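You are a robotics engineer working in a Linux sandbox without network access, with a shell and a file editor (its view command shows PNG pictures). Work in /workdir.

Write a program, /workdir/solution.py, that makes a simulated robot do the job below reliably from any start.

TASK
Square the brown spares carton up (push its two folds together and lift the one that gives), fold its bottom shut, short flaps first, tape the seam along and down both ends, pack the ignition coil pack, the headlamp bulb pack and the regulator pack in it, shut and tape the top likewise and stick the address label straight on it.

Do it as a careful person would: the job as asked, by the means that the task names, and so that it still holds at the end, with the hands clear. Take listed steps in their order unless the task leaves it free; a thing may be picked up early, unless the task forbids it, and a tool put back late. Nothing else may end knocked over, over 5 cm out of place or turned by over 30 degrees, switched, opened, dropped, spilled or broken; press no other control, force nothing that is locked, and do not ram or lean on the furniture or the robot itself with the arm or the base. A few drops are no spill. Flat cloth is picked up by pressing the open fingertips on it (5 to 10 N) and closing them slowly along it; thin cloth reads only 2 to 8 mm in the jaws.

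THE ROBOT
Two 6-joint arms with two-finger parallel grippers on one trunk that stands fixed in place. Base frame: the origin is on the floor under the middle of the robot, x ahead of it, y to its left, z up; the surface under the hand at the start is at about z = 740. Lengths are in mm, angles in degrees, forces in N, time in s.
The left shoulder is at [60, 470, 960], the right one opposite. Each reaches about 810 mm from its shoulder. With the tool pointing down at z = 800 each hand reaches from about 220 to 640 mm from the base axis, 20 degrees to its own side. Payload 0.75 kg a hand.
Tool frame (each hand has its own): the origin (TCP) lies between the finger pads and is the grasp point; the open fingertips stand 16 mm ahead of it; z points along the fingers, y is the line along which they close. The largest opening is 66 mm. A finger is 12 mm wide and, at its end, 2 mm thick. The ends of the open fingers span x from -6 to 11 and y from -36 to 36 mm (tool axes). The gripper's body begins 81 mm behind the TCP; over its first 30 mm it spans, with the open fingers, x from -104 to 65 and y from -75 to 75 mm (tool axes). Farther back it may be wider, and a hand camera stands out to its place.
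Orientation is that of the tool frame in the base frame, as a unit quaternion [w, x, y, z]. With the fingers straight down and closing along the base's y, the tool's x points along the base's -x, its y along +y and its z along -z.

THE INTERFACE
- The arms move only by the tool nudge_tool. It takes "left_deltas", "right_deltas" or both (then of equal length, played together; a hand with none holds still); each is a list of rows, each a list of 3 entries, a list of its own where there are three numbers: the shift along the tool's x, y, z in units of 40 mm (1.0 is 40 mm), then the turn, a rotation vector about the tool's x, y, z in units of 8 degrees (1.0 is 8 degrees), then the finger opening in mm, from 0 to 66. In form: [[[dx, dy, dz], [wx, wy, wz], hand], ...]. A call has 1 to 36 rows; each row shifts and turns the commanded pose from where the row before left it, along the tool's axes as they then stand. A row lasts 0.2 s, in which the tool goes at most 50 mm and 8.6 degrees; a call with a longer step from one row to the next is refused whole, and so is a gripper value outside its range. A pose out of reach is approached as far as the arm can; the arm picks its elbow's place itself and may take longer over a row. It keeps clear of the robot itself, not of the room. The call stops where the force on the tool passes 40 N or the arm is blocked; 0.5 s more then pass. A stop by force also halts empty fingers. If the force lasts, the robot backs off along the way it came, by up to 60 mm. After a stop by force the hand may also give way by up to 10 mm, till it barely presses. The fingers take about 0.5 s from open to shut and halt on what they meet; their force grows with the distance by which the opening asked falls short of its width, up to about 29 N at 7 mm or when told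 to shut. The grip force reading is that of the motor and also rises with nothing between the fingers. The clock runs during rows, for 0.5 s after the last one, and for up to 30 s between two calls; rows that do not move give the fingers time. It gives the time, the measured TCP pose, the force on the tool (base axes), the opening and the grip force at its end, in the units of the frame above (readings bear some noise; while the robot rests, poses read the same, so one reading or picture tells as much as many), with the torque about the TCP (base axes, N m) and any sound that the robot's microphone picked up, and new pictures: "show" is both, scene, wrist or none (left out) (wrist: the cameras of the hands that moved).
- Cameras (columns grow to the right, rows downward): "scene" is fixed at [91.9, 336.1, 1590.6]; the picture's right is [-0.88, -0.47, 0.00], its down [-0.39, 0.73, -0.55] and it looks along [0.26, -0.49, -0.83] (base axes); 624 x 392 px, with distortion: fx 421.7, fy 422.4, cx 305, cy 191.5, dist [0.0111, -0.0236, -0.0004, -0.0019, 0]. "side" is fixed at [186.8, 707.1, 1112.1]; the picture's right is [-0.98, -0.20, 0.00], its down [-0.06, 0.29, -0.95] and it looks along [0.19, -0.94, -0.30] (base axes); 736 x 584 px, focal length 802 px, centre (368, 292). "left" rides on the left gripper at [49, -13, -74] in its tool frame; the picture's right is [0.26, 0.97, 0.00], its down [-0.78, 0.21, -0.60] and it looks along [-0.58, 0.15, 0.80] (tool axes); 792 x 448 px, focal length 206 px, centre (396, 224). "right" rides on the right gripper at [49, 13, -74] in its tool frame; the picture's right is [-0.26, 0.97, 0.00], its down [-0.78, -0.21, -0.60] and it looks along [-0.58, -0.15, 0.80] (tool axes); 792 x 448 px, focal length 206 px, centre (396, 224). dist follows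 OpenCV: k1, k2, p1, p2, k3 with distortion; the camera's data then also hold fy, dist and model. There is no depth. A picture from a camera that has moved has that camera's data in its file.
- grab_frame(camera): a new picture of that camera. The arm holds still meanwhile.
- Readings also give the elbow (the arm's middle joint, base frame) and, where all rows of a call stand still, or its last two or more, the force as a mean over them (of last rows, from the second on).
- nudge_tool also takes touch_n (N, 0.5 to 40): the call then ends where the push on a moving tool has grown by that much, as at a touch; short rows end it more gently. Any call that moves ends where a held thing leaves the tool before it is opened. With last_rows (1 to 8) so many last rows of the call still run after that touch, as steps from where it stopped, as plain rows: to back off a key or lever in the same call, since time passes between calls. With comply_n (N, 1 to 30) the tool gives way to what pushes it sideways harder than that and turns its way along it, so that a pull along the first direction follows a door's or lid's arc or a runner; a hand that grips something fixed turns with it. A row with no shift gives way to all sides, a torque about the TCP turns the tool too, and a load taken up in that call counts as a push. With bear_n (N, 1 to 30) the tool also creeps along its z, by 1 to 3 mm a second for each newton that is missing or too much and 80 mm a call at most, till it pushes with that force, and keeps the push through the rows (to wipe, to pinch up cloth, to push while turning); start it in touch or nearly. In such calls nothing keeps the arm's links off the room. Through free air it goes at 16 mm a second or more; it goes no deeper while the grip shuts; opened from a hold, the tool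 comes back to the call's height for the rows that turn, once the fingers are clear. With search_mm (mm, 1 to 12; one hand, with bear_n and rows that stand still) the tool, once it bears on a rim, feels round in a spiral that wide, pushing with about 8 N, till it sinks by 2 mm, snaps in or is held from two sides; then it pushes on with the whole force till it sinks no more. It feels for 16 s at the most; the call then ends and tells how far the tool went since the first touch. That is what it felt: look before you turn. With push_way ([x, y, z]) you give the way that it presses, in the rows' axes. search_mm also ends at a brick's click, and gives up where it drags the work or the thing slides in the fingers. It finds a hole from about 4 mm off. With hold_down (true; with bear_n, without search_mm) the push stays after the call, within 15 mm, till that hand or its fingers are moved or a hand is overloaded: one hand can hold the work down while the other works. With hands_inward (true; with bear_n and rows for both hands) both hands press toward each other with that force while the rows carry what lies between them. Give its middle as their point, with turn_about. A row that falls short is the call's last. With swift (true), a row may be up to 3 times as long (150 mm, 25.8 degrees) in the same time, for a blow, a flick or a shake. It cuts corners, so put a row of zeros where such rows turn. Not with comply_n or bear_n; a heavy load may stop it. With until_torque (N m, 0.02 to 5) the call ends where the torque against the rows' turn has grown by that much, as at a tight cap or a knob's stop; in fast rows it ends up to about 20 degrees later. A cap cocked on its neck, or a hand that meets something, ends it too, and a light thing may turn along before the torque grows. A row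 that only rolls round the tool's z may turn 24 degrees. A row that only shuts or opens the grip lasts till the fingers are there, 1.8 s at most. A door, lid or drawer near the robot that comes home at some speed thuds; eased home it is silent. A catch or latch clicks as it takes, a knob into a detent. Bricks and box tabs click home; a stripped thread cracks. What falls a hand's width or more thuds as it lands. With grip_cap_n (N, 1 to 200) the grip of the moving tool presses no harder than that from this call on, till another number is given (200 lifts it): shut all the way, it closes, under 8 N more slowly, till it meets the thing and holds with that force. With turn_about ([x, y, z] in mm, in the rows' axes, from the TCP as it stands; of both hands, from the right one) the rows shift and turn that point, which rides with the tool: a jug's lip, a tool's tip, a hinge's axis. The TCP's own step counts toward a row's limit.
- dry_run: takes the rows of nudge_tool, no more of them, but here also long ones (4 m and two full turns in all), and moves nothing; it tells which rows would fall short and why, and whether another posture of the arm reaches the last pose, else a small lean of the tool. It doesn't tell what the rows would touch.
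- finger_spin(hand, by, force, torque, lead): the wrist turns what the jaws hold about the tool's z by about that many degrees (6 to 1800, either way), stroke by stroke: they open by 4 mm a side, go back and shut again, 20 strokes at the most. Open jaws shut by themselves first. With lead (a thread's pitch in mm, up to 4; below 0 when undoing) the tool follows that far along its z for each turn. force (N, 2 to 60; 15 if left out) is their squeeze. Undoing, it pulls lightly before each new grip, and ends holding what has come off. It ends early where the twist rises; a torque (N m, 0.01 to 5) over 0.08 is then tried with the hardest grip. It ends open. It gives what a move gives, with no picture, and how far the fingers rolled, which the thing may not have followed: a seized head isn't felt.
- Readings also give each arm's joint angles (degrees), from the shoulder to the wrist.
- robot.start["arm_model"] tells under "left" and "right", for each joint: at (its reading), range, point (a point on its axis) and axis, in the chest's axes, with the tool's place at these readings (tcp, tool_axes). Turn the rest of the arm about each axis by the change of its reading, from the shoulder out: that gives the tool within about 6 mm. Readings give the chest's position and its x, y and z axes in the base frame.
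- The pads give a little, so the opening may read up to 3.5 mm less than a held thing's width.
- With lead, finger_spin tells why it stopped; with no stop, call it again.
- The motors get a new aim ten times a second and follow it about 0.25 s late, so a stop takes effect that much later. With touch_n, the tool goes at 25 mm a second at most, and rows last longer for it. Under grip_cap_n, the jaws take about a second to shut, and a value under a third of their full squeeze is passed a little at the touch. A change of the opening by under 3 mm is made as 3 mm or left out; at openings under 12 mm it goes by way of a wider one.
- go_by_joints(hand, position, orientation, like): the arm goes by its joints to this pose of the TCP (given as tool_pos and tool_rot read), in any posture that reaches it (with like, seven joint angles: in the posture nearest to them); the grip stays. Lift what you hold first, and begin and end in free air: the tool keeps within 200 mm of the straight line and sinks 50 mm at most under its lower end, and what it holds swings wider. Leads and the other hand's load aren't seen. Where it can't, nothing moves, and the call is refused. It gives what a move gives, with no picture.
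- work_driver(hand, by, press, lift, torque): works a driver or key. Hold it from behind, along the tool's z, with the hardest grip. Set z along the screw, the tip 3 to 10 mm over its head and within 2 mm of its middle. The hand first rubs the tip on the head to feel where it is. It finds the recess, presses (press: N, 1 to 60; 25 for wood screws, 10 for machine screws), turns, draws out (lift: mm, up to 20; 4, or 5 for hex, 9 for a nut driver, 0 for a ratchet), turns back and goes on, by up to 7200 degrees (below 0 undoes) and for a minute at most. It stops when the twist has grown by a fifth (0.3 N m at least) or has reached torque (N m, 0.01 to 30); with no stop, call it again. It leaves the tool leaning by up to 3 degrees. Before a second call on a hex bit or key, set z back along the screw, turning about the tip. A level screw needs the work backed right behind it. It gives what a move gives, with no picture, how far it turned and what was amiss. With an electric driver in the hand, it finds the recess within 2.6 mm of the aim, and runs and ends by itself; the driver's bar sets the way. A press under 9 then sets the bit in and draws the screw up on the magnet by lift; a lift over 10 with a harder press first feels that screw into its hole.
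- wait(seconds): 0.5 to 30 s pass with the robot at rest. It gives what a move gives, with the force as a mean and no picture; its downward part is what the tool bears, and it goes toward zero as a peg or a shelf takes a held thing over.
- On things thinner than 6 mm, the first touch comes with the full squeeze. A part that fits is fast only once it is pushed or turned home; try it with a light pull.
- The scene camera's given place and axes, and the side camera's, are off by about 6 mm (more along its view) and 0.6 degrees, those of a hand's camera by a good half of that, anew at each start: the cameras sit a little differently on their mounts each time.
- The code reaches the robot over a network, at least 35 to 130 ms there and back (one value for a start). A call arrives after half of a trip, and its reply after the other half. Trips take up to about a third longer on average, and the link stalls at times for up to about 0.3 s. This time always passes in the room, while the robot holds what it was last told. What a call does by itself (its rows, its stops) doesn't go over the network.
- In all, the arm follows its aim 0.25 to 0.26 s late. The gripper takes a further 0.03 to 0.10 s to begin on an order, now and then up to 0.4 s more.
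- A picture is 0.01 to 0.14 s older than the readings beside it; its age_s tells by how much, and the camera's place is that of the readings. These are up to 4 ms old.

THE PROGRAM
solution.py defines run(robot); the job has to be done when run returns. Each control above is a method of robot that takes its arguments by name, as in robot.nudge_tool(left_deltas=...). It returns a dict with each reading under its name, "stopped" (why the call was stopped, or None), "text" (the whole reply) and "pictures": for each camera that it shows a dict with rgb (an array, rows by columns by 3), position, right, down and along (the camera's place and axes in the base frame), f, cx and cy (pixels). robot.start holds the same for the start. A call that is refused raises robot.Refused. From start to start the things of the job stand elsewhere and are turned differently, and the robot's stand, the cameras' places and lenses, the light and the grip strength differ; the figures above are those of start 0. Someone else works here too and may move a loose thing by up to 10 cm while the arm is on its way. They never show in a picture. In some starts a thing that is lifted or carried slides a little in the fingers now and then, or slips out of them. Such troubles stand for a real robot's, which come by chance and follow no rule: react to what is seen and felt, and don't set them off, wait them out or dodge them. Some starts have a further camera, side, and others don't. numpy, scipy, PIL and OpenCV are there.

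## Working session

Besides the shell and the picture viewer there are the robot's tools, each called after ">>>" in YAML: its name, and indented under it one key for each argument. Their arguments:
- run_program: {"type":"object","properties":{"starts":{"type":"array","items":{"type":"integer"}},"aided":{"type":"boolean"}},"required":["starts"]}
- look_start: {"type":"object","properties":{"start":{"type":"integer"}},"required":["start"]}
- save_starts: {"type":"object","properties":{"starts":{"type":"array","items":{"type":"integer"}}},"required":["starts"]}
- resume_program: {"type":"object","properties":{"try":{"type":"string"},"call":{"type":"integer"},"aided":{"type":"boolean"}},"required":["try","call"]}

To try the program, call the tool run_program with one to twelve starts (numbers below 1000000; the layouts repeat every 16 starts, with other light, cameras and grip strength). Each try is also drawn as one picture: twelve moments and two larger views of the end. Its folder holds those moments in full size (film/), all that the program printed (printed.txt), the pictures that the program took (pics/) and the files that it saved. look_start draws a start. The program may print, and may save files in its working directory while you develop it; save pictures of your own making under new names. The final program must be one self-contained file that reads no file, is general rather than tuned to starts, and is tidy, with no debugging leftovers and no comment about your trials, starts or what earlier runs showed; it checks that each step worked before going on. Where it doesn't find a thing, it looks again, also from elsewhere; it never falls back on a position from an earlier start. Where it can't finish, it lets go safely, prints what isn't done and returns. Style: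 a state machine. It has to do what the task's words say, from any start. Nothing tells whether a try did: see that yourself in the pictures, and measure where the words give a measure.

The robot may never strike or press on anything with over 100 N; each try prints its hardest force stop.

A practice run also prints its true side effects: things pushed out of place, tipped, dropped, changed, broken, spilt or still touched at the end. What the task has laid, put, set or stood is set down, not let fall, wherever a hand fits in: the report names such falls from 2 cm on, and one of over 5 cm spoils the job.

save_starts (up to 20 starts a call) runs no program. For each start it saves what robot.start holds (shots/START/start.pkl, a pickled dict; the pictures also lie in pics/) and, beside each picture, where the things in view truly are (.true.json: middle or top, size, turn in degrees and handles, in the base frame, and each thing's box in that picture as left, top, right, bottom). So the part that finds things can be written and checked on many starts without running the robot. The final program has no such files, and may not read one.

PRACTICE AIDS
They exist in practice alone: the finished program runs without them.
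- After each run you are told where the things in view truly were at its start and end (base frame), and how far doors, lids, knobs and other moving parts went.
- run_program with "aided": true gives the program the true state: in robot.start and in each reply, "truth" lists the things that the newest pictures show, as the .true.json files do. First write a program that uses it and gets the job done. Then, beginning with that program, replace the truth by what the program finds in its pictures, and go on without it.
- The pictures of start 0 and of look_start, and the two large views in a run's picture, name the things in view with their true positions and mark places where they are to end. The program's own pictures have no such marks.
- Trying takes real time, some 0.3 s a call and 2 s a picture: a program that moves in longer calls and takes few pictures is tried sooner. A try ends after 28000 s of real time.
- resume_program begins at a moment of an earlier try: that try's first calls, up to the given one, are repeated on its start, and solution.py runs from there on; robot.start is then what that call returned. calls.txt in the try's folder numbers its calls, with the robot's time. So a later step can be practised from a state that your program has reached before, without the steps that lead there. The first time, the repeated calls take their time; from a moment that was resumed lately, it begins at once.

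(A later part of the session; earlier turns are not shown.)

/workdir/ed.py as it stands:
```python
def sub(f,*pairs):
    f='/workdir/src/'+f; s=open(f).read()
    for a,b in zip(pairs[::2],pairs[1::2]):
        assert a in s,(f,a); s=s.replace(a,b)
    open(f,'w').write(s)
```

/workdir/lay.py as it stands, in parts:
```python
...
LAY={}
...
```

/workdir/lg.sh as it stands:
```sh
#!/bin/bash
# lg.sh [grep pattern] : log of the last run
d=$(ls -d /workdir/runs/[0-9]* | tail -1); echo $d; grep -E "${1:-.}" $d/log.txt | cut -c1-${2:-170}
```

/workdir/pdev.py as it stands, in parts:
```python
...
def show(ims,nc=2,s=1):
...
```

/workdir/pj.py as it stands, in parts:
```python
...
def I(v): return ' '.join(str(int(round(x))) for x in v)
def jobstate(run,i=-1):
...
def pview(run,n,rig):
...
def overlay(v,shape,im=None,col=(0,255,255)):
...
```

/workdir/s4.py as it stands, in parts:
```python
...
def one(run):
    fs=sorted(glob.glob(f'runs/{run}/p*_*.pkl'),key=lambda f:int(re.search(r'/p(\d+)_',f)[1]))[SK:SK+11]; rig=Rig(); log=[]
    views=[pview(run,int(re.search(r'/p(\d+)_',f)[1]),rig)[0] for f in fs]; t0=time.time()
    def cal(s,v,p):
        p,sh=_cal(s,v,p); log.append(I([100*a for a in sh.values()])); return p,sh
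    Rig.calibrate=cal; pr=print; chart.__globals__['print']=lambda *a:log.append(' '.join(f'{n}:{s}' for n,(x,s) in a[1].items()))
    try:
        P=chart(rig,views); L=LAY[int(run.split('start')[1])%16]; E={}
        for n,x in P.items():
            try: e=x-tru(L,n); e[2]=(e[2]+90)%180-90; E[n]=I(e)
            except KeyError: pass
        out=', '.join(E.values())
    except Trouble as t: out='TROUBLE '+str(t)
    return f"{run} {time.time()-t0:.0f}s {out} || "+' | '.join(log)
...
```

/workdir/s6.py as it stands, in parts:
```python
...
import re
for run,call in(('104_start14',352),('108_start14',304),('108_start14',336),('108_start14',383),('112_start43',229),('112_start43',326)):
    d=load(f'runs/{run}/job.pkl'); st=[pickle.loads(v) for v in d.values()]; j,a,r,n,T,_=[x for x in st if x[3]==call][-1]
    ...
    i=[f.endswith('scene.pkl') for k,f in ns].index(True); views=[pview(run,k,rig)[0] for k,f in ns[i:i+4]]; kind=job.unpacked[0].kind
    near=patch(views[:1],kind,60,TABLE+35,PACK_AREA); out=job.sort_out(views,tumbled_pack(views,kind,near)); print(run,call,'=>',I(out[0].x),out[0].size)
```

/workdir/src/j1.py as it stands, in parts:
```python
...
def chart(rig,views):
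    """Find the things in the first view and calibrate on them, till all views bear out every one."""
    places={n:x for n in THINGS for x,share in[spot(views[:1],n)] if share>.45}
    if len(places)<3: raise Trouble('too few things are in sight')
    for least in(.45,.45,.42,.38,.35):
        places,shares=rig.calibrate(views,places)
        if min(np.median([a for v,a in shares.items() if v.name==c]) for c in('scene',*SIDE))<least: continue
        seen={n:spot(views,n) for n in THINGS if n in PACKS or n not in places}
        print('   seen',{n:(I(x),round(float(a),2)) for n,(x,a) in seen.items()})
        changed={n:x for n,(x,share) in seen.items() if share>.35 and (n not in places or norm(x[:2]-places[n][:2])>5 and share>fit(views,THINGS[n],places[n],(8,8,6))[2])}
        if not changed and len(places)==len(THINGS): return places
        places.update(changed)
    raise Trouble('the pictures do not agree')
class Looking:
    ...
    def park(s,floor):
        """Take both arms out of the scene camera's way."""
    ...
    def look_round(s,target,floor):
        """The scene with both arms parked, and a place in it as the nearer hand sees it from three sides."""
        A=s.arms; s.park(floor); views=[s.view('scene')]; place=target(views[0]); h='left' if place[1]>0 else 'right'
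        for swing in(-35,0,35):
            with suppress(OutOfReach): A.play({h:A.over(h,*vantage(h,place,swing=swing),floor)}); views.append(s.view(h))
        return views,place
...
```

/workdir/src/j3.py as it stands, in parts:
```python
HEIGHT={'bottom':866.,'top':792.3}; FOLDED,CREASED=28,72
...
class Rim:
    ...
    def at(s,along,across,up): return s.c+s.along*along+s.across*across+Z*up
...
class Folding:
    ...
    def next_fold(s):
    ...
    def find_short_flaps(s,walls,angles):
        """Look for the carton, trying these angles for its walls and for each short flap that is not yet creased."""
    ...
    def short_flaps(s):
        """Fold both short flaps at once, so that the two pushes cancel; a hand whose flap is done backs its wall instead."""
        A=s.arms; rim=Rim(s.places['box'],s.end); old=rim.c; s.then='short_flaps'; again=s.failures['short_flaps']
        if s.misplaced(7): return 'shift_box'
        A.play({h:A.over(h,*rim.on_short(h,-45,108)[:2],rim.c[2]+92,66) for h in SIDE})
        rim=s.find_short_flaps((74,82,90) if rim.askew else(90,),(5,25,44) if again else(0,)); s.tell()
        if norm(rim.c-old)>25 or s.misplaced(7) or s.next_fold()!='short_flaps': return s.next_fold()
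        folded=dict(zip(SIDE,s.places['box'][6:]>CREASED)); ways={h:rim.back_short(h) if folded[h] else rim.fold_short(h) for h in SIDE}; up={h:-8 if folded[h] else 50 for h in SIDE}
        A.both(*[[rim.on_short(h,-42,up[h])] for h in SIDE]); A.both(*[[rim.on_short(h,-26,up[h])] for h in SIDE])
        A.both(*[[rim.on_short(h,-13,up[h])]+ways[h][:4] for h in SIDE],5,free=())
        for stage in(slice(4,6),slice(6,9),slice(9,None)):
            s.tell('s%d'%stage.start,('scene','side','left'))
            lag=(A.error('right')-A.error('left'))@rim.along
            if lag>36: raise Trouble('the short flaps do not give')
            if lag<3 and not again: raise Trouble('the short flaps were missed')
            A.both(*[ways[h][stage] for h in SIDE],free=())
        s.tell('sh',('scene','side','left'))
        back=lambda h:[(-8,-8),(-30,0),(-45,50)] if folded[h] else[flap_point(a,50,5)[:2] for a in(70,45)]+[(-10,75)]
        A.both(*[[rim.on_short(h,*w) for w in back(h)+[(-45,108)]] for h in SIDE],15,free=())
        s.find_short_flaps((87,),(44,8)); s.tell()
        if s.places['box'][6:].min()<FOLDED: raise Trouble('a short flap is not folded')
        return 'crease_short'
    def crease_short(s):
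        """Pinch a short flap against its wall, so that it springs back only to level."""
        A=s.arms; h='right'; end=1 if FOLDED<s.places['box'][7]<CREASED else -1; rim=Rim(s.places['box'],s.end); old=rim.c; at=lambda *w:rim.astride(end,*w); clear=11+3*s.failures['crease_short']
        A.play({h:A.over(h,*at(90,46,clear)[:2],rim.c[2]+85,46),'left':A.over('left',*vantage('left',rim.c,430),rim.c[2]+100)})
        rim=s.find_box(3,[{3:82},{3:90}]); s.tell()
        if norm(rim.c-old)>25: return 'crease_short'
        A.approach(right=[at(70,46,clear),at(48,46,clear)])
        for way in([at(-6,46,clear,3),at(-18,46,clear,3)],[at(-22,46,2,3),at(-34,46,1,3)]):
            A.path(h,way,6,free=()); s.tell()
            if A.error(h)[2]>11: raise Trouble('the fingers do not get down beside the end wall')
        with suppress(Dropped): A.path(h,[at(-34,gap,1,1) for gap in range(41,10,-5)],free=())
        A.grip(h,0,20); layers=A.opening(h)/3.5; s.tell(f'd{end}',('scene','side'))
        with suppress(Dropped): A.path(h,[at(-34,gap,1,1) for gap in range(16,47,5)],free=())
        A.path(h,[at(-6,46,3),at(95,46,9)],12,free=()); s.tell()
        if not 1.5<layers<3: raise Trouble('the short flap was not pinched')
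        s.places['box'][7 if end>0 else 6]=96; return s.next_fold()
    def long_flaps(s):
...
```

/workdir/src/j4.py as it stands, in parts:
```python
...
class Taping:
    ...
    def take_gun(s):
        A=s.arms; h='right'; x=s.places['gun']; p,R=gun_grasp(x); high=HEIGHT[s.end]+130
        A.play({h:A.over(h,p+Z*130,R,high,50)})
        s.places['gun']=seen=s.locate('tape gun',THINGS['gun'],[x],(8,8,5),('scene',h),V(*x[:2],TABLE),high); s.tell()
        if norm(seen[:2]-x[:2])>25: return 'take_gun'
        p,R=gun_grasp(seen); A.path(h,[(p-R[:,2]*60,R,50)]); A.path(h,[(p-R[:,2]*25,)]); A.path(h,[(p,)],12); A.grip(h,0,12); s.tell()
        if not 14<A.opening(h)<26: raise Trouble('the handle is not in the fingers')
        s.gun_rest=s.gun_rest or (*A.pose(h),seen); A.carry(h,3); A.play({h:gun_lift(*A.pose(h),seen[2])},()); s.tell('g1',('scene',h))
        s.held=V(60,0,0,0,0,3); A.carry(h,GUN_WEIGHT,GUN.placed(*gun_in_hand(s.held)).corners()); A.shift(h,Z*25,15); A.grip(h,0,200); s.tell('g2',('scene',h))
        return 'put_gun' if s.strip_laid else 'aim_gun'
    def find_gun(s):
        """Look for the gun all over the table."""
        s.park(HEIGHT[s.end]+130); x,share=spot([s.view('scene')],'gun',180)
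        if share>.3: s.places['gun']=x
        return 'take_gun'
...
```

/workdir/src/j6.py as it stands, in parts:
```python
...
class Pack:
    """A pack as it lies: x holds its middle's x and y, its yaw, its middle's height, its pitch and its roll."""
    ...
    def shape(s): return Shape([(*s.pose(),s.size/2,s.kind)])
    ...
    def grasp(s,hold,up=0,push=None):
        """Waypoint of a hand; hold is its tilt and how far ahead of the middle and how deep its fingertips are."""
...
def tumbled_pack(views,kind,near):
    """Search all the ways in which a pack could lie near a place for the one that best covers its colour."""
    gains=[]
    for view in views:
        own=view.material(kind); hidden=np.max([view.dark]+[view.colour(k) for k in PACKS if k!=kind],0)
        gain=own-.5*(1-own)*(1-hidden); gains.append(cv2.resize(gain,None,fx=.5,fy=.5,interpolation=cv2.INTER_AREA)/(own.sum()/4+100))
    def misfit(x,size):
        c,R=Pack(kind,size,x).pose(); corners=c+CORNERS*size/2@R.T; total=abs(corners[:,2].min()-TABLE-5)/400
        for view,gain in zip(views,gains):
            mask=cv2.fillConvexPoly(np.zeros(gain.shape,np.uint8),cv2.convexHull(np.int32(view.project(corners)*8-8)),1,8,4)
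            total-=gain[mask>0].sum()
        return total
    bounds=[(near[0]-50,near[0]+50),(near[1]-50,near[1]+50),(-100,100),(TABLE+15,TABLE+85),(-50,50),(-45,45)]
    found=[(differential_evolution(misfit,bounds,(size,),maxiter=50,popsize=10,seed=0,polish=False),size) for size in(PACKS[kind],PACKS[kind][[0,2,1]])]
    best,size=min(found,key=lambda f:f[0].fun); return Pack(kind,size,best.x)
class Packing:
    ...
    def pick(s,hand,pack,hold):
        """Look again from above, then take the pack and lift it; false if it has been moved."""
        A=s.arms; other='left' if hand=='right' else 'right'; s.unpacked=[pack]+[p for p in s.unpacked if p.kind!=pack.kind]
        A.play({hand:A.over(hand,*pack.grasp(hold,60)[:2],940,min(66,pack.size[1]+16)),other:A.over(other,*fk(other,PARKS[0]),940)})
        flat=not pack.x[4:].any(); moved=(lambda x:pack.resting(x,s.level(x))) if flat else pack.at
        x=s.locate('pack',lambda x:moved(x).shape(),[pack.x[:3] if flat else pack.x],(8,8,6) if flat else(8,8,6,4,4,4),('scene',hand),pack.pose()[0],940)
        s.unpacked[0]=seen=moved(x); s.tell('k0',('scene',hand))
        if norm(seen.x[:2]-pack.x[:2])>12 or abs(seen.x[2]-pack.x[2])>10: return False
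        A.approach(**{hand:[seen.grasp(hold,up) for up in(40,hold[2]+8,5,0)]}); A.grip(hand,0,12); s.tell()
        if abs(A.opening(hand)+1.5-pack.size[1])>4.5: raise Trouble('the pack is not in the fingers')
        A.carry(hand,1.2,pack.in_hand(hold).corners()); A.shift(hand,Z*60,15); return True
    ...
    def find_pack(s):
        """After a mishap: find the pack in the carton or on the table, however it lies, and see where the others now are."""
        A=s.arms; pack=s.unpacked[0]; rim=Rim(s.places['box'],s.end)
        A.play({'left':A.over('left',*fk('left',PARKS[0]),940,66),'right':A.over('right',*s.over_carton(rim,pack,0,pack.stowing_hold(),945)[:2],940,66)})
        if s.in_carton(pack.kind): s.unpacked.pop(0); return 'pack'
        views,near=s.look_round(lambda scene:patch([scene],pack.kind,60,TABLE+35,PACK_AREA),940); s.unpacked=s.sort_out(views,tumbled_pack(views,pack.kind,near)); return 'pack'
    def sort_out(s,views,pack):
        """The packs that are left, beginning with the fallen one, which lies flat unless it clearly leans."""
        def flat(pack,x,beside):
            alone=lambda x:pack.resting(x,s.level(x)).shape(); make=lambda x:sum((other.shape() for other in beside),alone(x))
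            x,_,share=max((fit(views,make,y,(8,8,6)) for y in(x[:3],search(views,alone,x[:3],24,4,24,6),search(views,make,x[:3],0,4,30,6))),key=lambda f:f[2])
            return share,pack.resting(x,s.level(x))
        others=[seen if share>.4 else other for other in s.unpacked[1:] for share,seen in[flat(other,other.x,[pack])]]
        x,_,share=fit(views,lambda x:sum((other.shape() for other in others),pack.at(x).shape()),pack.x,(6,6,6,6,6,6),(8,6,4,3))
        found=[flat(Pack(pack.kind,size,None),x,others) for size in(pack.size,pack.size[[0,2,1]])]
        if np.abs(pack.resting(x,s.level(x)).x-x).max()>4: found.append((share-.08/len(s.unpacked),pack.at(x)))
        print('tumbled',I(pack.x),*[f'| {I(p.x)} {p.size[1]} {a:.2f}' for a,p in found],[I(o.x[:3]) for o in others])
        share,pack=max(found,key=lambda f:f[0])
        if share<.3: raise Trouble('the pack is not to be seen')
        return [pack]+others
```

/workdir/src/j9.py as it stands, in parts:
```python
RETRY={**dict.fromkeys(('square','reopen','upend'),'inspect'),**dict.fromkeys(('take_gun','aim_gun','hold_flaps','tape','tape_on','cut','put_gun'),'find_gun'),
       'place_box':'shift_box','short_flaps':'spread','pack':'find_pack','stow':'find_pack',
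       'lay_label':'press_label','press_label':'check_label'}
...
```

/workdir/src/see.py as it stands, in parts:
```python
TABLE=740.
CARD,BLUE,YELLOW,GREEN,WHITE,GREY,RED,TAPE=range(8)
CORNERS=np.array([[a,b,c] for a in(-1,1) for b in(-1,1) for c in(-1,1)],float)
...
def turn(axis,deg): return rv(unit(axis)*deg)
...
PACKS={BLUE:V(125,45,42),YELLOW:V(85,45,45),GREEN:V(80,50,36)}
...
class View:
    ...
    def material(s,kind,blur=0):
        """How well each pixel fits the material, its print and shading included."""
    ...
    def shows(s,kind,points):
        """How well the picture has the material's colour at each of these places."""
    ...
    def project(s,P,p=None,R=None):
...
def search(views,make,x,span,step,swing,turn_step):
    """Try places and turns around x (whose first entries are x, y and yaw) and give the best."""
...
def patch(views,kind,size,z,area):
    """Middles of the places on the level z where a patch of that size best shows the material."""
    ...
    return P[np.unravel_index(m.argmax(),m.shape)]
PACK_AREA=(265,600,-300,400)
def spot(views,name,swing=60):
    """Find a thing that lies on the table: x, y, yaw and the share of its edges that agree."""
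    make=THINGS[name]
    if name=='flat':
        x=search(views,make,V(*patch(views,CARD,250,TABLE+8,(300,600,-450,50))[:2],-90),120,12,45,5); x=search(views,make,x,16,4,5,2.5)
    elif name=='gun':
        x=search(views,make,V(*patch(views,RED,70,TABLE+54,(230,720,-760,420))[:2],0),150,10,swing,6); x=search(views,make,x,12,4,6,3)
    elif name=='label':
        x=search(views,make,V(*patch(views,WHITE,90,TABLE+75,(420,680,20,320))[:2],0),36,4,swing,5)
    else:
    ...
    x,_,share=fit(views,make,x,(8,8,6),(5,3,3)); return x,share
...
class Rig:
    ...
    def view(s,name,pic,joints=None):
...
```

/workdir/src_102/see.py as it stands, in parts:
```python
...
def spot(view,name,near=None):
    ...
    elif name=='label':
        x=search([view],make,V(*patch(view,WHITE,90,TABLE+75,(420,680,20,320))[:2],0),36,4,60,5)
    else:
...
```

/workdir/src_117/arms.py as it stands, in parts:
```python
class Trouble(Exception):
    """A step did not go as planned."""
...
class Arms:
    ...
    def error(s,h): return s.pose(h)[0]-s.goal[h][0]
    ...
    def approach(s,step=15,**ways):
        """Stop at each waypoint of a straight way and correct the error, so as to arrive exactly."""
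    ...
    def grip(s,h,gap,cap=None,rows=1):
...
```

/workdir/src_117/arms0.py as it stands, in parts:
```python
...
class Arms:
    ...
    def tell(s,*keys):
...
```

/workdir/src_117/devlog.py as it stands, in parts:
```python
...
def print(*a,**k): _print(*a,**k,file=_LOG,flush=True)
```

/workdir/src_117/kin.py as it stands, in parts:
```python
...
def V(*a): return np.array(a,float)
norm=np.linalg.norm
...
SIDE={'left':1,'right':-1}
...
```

View /workdir/v/m.png

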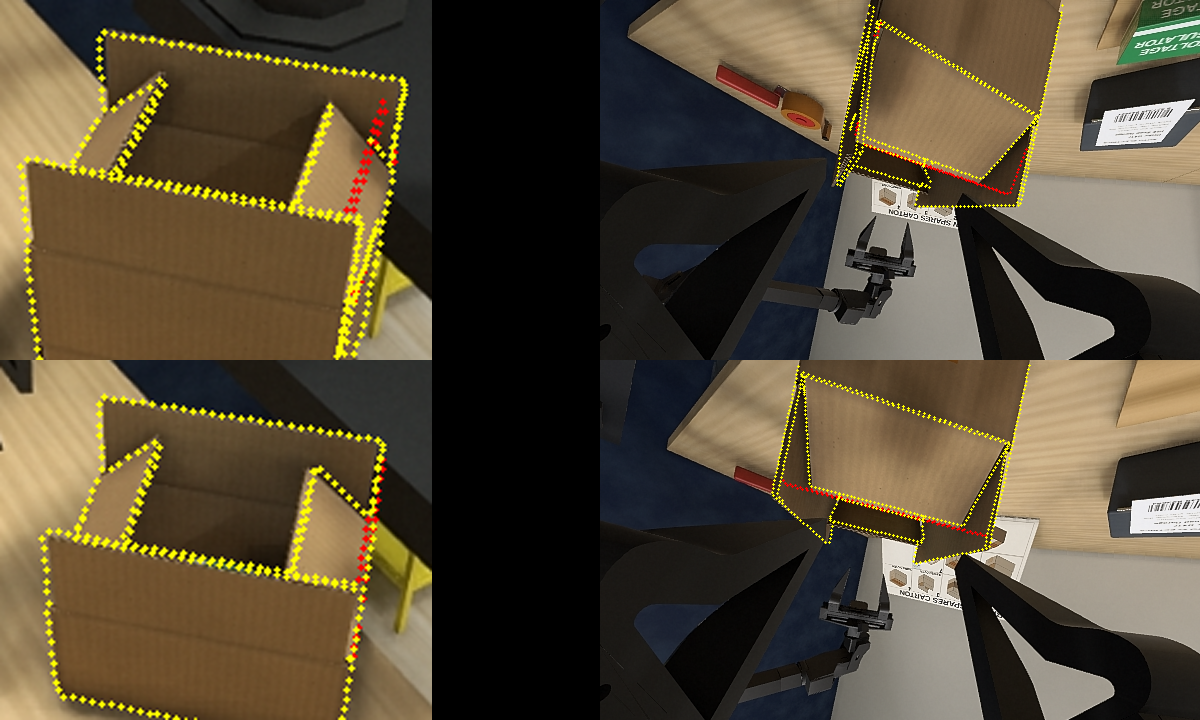

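```bash
cd /workdir && python3 - <<'E'
from ed import sub
sub('j3.py',"""        s.find_short_flaps((87,),(44,8)); s.tell()
        if s.places['box'][6:].min()<FOLDED: raise Trouble('a short flap is not folded')
""","""        slid=(s.find_short_flaps((87,),(44,8)).c-rim.c)@rim.along; s.tell()
        s.places['box'][6:]=[96 if folded[h] else 8 if slid*SIDE[h]>25 else 44 for h in SIDE]
        if s.places['box'][6:].min()<FOLDED: raise Trouble('the carton slid away from a short flap')
""","""        if not 1.5<layers<3: raise Trouble('the short flap was not pinched')
        s.places['box'][7 if end>0 else 6]=96; return s.next_fold()""","""        s.places['box'][7 if end>0 else 6]=96 if 1.5<layers<3 else 8 if .5<layers<=1.5 else 44
        if not 1.5<layers<3: raise Trouble('the short flap was not pinched')
        return s.next_fold()""")
sub('j9.py',"'short_flaps':'spread',","'short_flaps':'spread','crease_short':'next_fold',")
E
sed -n '/== pack/,$p' runs/122_start55/log.txt | cut -c1-125 | head -42
```

```text
== pack call 256 t=529 real=789
relay left 14 334 194 262 770 0 0 [15.  0. 20.] 350 50 20 761 0 0
   found 259 [334.5, 194.5, 262.8] [1.1 1. ] 0.91
   U k0 l e -1 0 -2 f -1 3 3 g61 r e -2 -2 2 f 2 -2 -3 g30
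   U  l e 1 0 -1 f -2 1 4 g44 r e -3 -2 1 f 1 -2 -1 g30
   held 267 [15.1 -0.  20. ] 0.92
   U k2 l e -1 2 -1 f 0 0 -4 g44 r e -3 -2 1 f 1 -2 -1 g30
== pack call 270 t=554 real=816
   found 273 [349.1, 52.0, 19.8] [1.4 1.1] 0.9
   U k0 l e -3 1 -1 f -1 2 1 g54 r e -6 -4 -9 f -1 -1 3 g61
  STOP 278 stopped in row 1 (right hand): the force on the tool passed its limit at 40 N (the readings are from after the sto
pack: stopped in row 1 (right hand): the force on the tool passed its limit at 40 N (the readings are from after the stop); t
   T tr2 - B -/-/-/- T -/-/-/- | l e 0 0 0 f 1 0 -2 g54 r e 0 0 0 f 0 0 -1 g25
== recover call 278 t=567 real=830
== find_pack call 285 t=572 real=834
   inside 0.0
tumbled 308 50 -89 756 -41 34 | 301 55 -65 761 0 0 45.0 0.35 | 302 56 -63 762 0 0 42.0 0.31 | 309 55 -90 757 -39 40 45.0 0.31
== pack call 294 t=588 real=852
   found 298 [308.9, 57.6, 114.4] [1.8 3.2] 0.21
   found 301 [301.5, 57.1, 114.7] [2.  1.7] 0.23
   found 304 [302.6, 55.9, 116.2] [1.9 1.4] 0.27
pack: the pack is not to be seen
   T tr3 - B -/-/-/- T -/-/-/- | l e 0 -2 -1 f 0 1 0 g66 r e 1 1 0 f 0 0 1 g60
== recover call 302 t=601 real=868
== find_pack call 311 t=606 real=871
   inside 0.0
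tumbled 310 50 -89 755 -41 35 | 303 56 -64 762 0 0 42.0 0.30 | 301 55 -65 761 0 0 45.0 0.34 | 309 56 -91 755 -38 40 42.0 0.31
== pack call 320 t=623 real=890
   found 324 [305.8, 56.0, 115.6] [1.8 3.2] 0.25
   found 327 [301.7, 57.5, 114.9] [2.  1.7] 0.24
   found 330 [303.2, 55.2, 116.2] [1.9 1.4] 0.28
pack: the pack is not to be seen
   T tr4 - B -/-/-/- T -/-/-/- | l e 0 1 -1 f 0 0 1 g66 r e 0 0 -1 f -1 0 0 g60
== recover call 328 t=636 real=905
== find_pack call 337 t=641 real=909
   inside 0.0
tumbled 309 47 -90 757 -41 38 | 303 56 -66 762 0 0 42.0 0.31 | 301 55 -65 761 0 0 45.0 0.35 | 307 54 -93 758 -39 46 42.0 0.31
== pack call 346 t=658 real=926
   found 350 [305.7, 56.0, 115.3] [1.8 3.2] 0.25
   found 353 [301.5, 57.2, 114.1] [2.  1.7] 0.24
   found 356 [302.2, 55.3, 116.1] [1.9 1.4] 0.28
pack: the pack is not to be seen
```

```bash
cd /workdir && cat > s10.py <<'E'
from pj import *
run='122_start55'; rig=jobstate(run)[2]; fs=sorted(int(f.split('/p')[-1].split('_')[0]) for f in glob.glob(f'runs/{run}/p*_*.pkl')); print([n for n in fs if 270<n<300])
ims=[]; A=Pack(BLUE,PACKS[BLUE],V(301,55,-65,761,0,0)); B=A.at(V(309,16,115,761,0,0))
for n in [273]+[n for n in fs if 278<n<296][3:4]+[n for n in fs if 288<n<297][:4]:
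    v=pview(run,n,rig)[0]; im=overlay(v,B.shape(),overlay(v,A.shape(),col=(0,0,255))); m=cv2.cvtColor((np.clip(v.material(BLUE),0,1)*255).astype(np.uint8),cv2.COLOR_GRAY2BGR)
    if v.name=='scene': u=v.project(B.x[[0,1,3]]).astype(int); c=(slice(max(0,u[1]-45),u[1]+45),slice(max(0,u[0]-80),u[0]+80)); im,m=im[c],m[c]
    ims.append(np.hstack([cv2.resize(np.ascontiguousarray(i),(w,226),interpolation=cv2.INTER_AREA) for i,w in((im,400),(m,200))]))
show(ims,2)
E
python3 s10.py
```

```text
[272, 273, 279, 280, 281, 282, 287, 289, 291, 293, 295, 297, 298]
```

View /workdir/v/m.png

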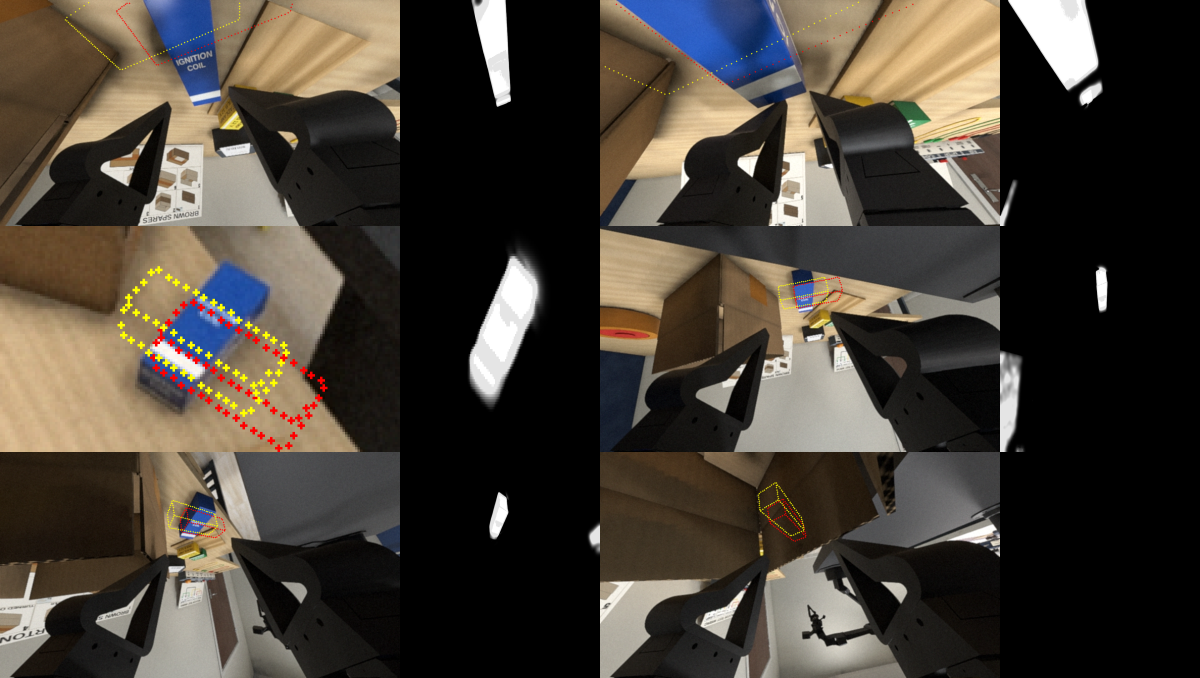

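```bash
cd /workdir && python3 - <<'E'
from ed import sub
sub('see.py',"PACK_AREA=(265,600,-300,400)\n",'''PACK_AREA=(265,600,-300,400); GUN_AREA=(230,720,-760,420)
def by_handle(views,x):
    """The lying gun, turned about its roll to where its handle best covers red; and how much of the handle shows red then."""
    back=HANDLE+[(a,b,14) for a in range(-56,57,8) for b in(-6,0,6)]; yaws=np.arange(-180,180,1.5)
    points=V(x[0],x[1],TABLE+29)+np.array([back@turn(Z,yaw).T for yaw in yaws]); red=np.array([view.shows(RED,points).mean(1) for view in views])
    best=sum(np.roll(red.sum(0),k) for k in(-1,0,1)).argmax(); share=red[:,best].max()
    return V(x[0],x[1],yaws[best] if share>.25 else x[2]),share
''',
"def spot(views,name,swing=60):","def spot(views,name):",
"TABLE+54,(230,720,-760,420))[:2],0),150,10,swing,6); x=search(views,make,x,12,4,6,3)","TABLE+54,GUN_AREA)[:2],0),150,10,60,6); x=search(views,make,by_handle(views,x)[0],12,4,6,3)",
"0),36,4,swing,5)","0),36,4,60,5)")
sub('j1.py',"""        if min(np.median([a for v,a in shares.items()""","""        if 'gun' in places and norm((x:=by_handle(views,places['gun'])[0])-places['gun'])>5: places['gun']=x; continue
        if min(np.median([a for v,a in shares.items()""",
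"h='left' if place[1]>0 else 'right'","h='left' if place[1]>-80 else 'right'")
sub('j4.py',"""        if norm(seen[:2]-x[:2])>25: return 'take_gun'
""","""        if norm(seen[:2]-x[:2])>25: return 'take_gun'
        turned,red=by_handle([s.view(h)],seen); print('   handle',np.round(turned[2]),round(red,2))
        if red<.25 or norm(turned-seen)>7: raise Trouble('the handle does not lie as it should')
""","""        s.park(HEIGHT[s.end]+130); x,share=spot([s.view('scene')],'gun',180)
""","""        def near(scene):
            p=patch([scene],RED,70,TABLE+50,GUN_AREA); return p if scene.shows(RED,p)>.3 else V(*s.places['gun'][:2],p[2])
        x,share=spot(s.look_round(near,HEIGHT[s.end]+130)[0],'gun'); print('   gun',I(x),round(share,2))
""")
sub('j6.py',"/(own.sum()/4+100))","/(view.f[0]*40/norm(near-view.p))**2)",
"""        A.approach(**{hand:[seen.grasp(hold,up) for up in(40,hold[2]+8,5,0)]}); A.grip(hand,0,12); s.tell()
""","""        for up in(40,hold[2]+8,5,0):
            A.approach(**{hand:[seen.grasp(hold,up)]})
            if up<=5 and A.error(hand)[2]>6.5: raise Trouble('a finger has come down on the pack')
        A.grip(hand,0,12); s.tell()
""",
"""        views,near=s.look_round(lambda scene:patch([scene],pack.kind,60,TABLE+35,PACK_AREA),940); s.unpacked=s.sort_out(views,tumbled_pack(views,pack.kind,near)); return 'pack'
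    def sort_out(s,views,pack):
""","""        s.unpacked=s.sort_out(s.look_round(lambda scene:patch([scene],pack.kind,60,TABLE+35,PACK_AREA),940)[0],pack.kind); return 'pack'
    def sort_out(s,views,kind):
""",
"        def flat(pack,x,beside):\n","""        near=patch(views,kind,60,TABLE+35,PACK_AREA); views=[view for view in views if view.shows(kind,near+CORNERS*12).mean()>.15]
        if not views: raise Trouble('the pack is not to be seen')
        pack=tumbled_pack(views,kind,near)
        def flat(pack,x,beside,*wide):
""",
"search(views,alone,x[:3],24,4,24,6),search(views,make,x[:3],0,4,30,6))","search(views,alone,x[:3],*wide),search(views,make,x[:3],0,4,30,6))",
"flat(other,other.x,[pack])","flat(other,other.x,[pack],24,4,24,6)",
"flat(Pack(pack.kind,size,None),x,others)","flat(Pack(kind,size,None),x,others,52,4,90,7.5)")
E
sed -i "s/near=patch(views\[:1\],kind,60,TABLE+35,PACK_AREA); out=job.sort_out(views,tumbled_pack(views,kind,near))/out=job.sort_out(views,kind)/; s/('112_start43',326))/('112_start43',326),('122_start55',285),('122_start55',311),('112_start33',467))/" s6.py; python3 s6.py | cut -c1-170
cat > s11.py <<'E'
from pj import *
import re
out=[]
for run in sorted(glob.glob('runs/112_*')+glob.glob('runs/122_*')):
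    log=open(run+'/log.txt').read(); run=run[5:]; rig=jobstate(run)[2]; row=[]
    for n,x in re.findall(r'== take_gun.*\n   found (\d+) (\[.*?\])',log)[:4]:
        x=V(*eval(x)); y,red=by_handle([pview(run,int(n),rig)[0]],x); row.append(f'{y[2]-x[2]:.0f}/{red:.1f}')
    out.append(run[-2:]+':'+' '.join(row))
print(' | '.join(out))
E
python3 s11.py
```

```text
tumbled 381 249 -1 771 1 0 | 380 249 0 770 0 0 45.0 0.83 | 379 251 0 772 0 0 42.0 0.74 ['336 140 -90', '426 140 -90']
104_start14 352 => 380 249 0 770 0 0 [125.  45.  42.]
tumbled 368 204 5 772 -4 4 | 367 204 5 770 0 0 45.0 0.76 | 366 205 5 772 0 0 42.0 0.65 ['330 129 -89', '424 140 -88']
108_start14 304 => 367 204 5 770 0 0 [125.  45.  42.]
tumbled 371 167 50 815 1 -1 | 372 168 56 772 0 0 42.0 0.41 | 374 164 56 770 0 0 45.0 0.38 | 373 164 53 811 4 1 42.0 0.78 ['328 125 -86', '423 138 -90']
108_start14 336 => 373 164 53 811 4 1 [125.  42.  45.]
tumbled 411 14 -7 762 1 -1 | 410 14 -7 761 0 0 45.0 0.80 | 411 15 -7 762 0 0 42.0 0.76 ['326 124 -87', '426 141 -90']
108_start14 383 => 410 14 -7 761 0 0 [125.  45.  42.]
tumbled 359 204 5 772 1 3 | 358 205 5 772 0 0 42.0 0.70 | 359 203 5 770 0 0 45.0 0.81 ['292 117 87', '382 112 -93']
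112_start43 229 => 359 203 5 770 0 0 [125.  45.  42.]
tumbled 342 90 61 774 0 32 | 342 90 61 774 0 0 36.0 0.52 | 348 87 62 767 0 0 50.0 0.82 | 345 89 60 770 1 27 36.0 0.60 []
112_start43 326 => 348 87 62 767 0 0 [80. 50. 36.]
tumbled 302 13 25 765 -1 -1 | 306 15 25 761 0 0 45.0 0.65 | 304 13 25 762 0 0 42.0 0.58 ['434 136 -6', '449 226 -7']
122_start55 285 => 306 15 25 761 0 0 [125.  45.  42.]
tumbled 304 14 26 766 2 -1 | 306 16 25 761 0 0 45.0 0.61 | 304 12 25 762 0 0 42.0 0.55 | 304 15 25 765 -1 3 45.0 0.62 ['436 137 -7', '452 227 -3']
122_start55 311 => 304 15 25 765 -1 3 [125.  45.  42.]
tumbled 436 185 -92 776 -8 -43 | 437 179 -84 758 0 0 50.0 0.80 | 429 187 -83 765 0 0 36.0 0.62 | 435 185 -86 780 -3 -45 50.0 0.49 []
112_start33 467 => 437 179 -84 758 0 0 [80. 50. 36.]
32:-0/0.7 1/0.7 | 33:1/0.8 | 34:1/0.8 1/0.7 | 35:-0/0.7 1/0.7 | 36:-0/0.7 1/0.7 | 37: | 38:-0/0.8 -0/0.8 | 39:-0/0.8 0/0.9 -0/0.7 | 40: | 41:0/0.7 0/0.7 | 42:1/0.7 1/0.7 | 43:1/0.8 | 44:0/0.7 0/0.7 | 45:0/0.7 -0/0.6 | 46:-1/0.8 -1/0.7 | 47:1/0.6 1/0.6 | 48:0/0.7 0/0.7 | 49:-0/0.7 -0/0.7 | 50:1/0.8 1/0.7 | 51:31/0.8 32/0.6 34/0.6 36/0.6 | 52:-0/0.7 -0/0.9 -0/0.7 0/0.2 | 53:1/0.8 0/0.7 | 54:-0/0.8 -0/0.8 | 55:0/0.8
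```

```bash
cd /workdir && python3 - <<'E'
from ed import sub
sub('j6.py',".x-x).max()>4: found.append",".x-x).max()>5.5: found.append")
E
export OMP_NUM_THREADS=1 OPENBLAS_NUM_THREADS=1; sed -i "s/        out=', '.join(E.values())/        out=', '.join(E.values())+' gun '+I(P['gun'])/" s4.py; python3 s4.py 0 $(cd runs; ls -d 122_start*) 2>&1 | sed 's/||.*//' | cut -c1-120; ./mk.sh "" "AIDED=True; UNTIL=['swing','spread']"
```

```text
122_start44 46s TROUBLE the pictures do not agree 
122_start45 15s -1 4 0, -3 3 0, -3 3 0, 0 2 0, -3 2 0 gun 488 -535 3 
122_start46 15s -2 -1 1, -4 -1 1, -3 -2 0, -3 -2 0, -4 -2 0 gun 494 -474 34 
122_start47 56s TROUBLE the pictures do not agree 
122_start48 14s 0 -1 0, -3 0 0, -2 -2 0, -1 -2 0, 3 -1 0 gun 452 -534 11 
122_start49 15s 6 1 1, 2 2 0, 3 0 1, 5 1 1, 3 1 1 gun 540 -476 20 
122_start50 15s -1 0 0, -3 1 0, -3 0 0, -2 0 0, -3 0 -1 gun 505 -506 16 
122_start51 25s 4 3 0, 1 2 0, 0 1 1, 1 0 0, 1 1 0 gun 474 -534 8 
122_start52 23s 4 6 0, 2 7 0, 2 7 0, 4 7 0, 3 7 0 gun 459 -431 6 
122_start53 16s -2 -5 0, 1 -5 0, 3 -4 -1, 2 -2 -1, 1 -4 -1 gun 486 -453 19 
122_start54 15s -2 -4 1, -5 -3 0, -5 -4 1, -5 -4 0, -5 -3 0 gun 481 -508 31 
122_start55 15s -6 -2 0, -6 -2 0, -6 -4 0, -6 -2 1, -6 -2 0 gun 490 -443 36 
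```

>>> resume_program:
  try: "122_start52"
  call: 140
  aided: true

```text
start 52: the program ran to its end; ended at 516 s after 102 calls; force stops 0; side effects: pk gun was pushed out of place; picture: runs/123_start52/film.png
truly, at the start (base frame, mm): brown spares carton middle [420.0, -65.0, 742.0], turned -81.0 degrees; ignition coil pack middle [370.0, 323.0, 770.0], turned -104.0 degrees; brown spares carton inside top [376.0, -72.0, 818.0], turned -81.0 degrees; headlamp bulb pack middle [300.0, 229.0, 771.0], turned -104.0 degrees; regulator pack middle [387.0, 207.0, 767.0], turned -104.0 degrees; address label middle [534.0, 213.0, 815.0], turned -111.0 degrees; brown spares carton left bottom flap middle [331.0, -44.0, 748.0], turned to 0.0 degrees (shut 90.0, open 0.0); small goods board middle [353.0, 257.0, 744.0], turned -104.0 degrees; brown spares carton front bottom flap middle [333.0, -79.0, 742.0], turned to 0.0 degrees (shut 90.0, open 0.0); brown spares carton left wall middle [415.0, -31.0, 748.0], turned to 2.0 degrees (shut 90.0, open 0.0); label feeder middle [558.0, 204.0, 777.0], turned -111.0 degrees; brown spares carton back bottom flap middle [356.0, -227.0, 751.0], turned to 0.0 degrees (shut 90.0, open 0.0); brown spares carton left top flap middle [499.0, -18.0, 748.0], turned to 0.0 degrees (shut 90.0, open 0.0); brown spares carton back wall middle [443.0, -213.0, 751.0], turned to 178.0 degrees (shut 90.0, open 0.0); brown spares carton front top flap middle [508.0, -52.0, 742.0], turned to 0.0 degrees (shut 90.0, open 0.0); brown spares carton back top flap middle [531.0, -200.0, 751.0], turned to 0.0 degrees (shut 90.0, open 0.0)
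truly, at the end (base frame, mm): brown spares carton middle [311.0, -245.0, 866.0], turned -41.0 degrees; ignition coil pack middle [370.0, 323.0, 770.0], turned -104.0 degrees; brown spares carton inside top [361.0, -187.0, 911.0], turned -41.0 degrees; headlamp bulb pack middle [300.0, 229.0, 771.0], turned -104.0 degrees; regulator pack middle [387.0, 207.0, 767.0], turned -104.0 degrees; address label middle [534.0, 213.0, 815.0], turned -111.0 degrees; brown spares carton left bottom flap middle [307.0, -142.0, 910.0], turned to 94.6 degrees (shut 90.0, open 0.0); brown spares carton front bottom flap middle [328.0, -225.0, 945.0], turned to 43.5 degrees (shut 90.0, open 0.0); brown spares carton back bottom flap middle [399.0, -155.0, 943.0], turned to 47.1 degrees (shut 90.0, open 0.0); brown spares carton left wall middle [280.0, -115.0, 866.0], turned to 87.4 degrees (shut 90.0, open 0.0); brown spares carton right bottom flap middle [420.0, -237.0, 911.0], turned to 93.5 degrees (shut 90.0, open 0.0); brown spares carton back wall middle [417.0, -134.0, 866.0], turned to 92.6 degrees (shut 90.0, open 0.0); red tape gun middle [396.0, -502.0, 769.0], turned 15.0 degrees; brown spares carton right wall middle [448.0, -263.0, 866.0], turned to 87.4 degrees (shut 90.0, open 0.0); brown spares carton front top flap middle [311.0, -245.0, 778.0], turned to 0.0 degrees (shut 90.0, open 0.0); brown spares carton left top flap middle [280.0, -115.0, 782.0], turned to -0.0 degrees (shut 90.0, open 0.0)
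truly, parts that move: brown spares carton left bottom flap turns from 90 (shut) to 0 (open) degrees: 0 at the start, 0 to 172 on the way, 94.6 at the end; brown spares carton front bottom flap turns from 90 (shut) to 0 (open) degrees: 0 at the start, -0.8 to 88 on the way, 43.5 at the end; brown spares carton left wall turns from 90 (shut) to 0 (open) degrees: 2 at the start, 2 to 135 on the way, 87.4 at the end; brown spares carton back bottom flap turns from 90 (shut) to 0 (open) degrees: 0 at the start, -6.4 to 90.4 on the way, 47.1 at the end; brown spares carton left top flap turns from 90 (shut) to 0 (open) degrees: 0 at the start, 0 to 0 on the way, -0 at the end; brown spares carton back wall turns from 90 (shut) to 0 (open) degrees: 178 at the start, 45 to 178 on the way, 92.6 at the end; brown spares carton front top flap turns from 90 (shut) to 0 (open) degrees: 0 at the start, -1 to 2.6 on the way, 0 at the end; brown spares carton back top flap turns from 90 (shut) to 0 (open) degrees: 0 at the start, -0.3 to 2.4 on the way, 0.6 at the end
```

```bash
cd /workdir && ./lg.sh "^==|^[a-z_]+: |STOP|gun|handle|cover|found|Error" 110 | head -30
```

```text
/workdir/runs/123_start52
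== recover call 140 t=290 real=0
== find_gun call 143 t=295 real=4
  STOP 151 stopped in row 13 (right hand): the arm was blocked (upper arm on something outside); the commanded
find_gun: stopped in row 13 (right hand): the arm was blocked (upper arm on something outside); the commanded 
== recover call 151 t=322 real=26
== find_gun call 158 t=327 real=29
  STOP 167 stopped in row 14 (right hand): the arm was blocked; the commanded pose is now the measured one
find_gun: stopped in row 14 (right hand): the arm was blocked; the commanded pose is now the measured one
== recover call 167 t=357 real=53
== find_gun call 174 t=362 real=56
  STOP 183 stopped in row 14 (right hand): the arm was blocked; the commanded pose is now the measured one
find_gun: stopped in row 14 (right hand): the arm was blocked; the commanded pose is now the measured one
== recover call 183 t=393 real=82
== find_gun call 190 t=398 real=86
  STOP 199 stopped in row 13 (right hand): the arm was blocked (upper arm on something outside); the commanded
find_gun: stopped in row 13 (right hand): the arm was blocked (upper arm on something outside); the commanded 
== recover call 199 t=428 real=112
== find_gun call 206 t=433 real=116
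  STOP 215 stopped in row 13 (right hand): the arm was blocked (upper arm on something outside); the commanded
find_gun: stopped in row 13 (right hand): the arm was blocked (upper arm on something outside); the commanded 
== recover call 215 t=464 real=140
== find_gun call 222 t=469 real=143
  STOP 231 stopped in row 13 (right hand): the arm was blocked (upper arm on something outside); the commanded
find_gun: stopped in row 13 (right hand): the arm was blocked (upper arm on something outside); the commanded 
== finish call 231 t=500 real=168
== end call 242 t=515 real=180
```

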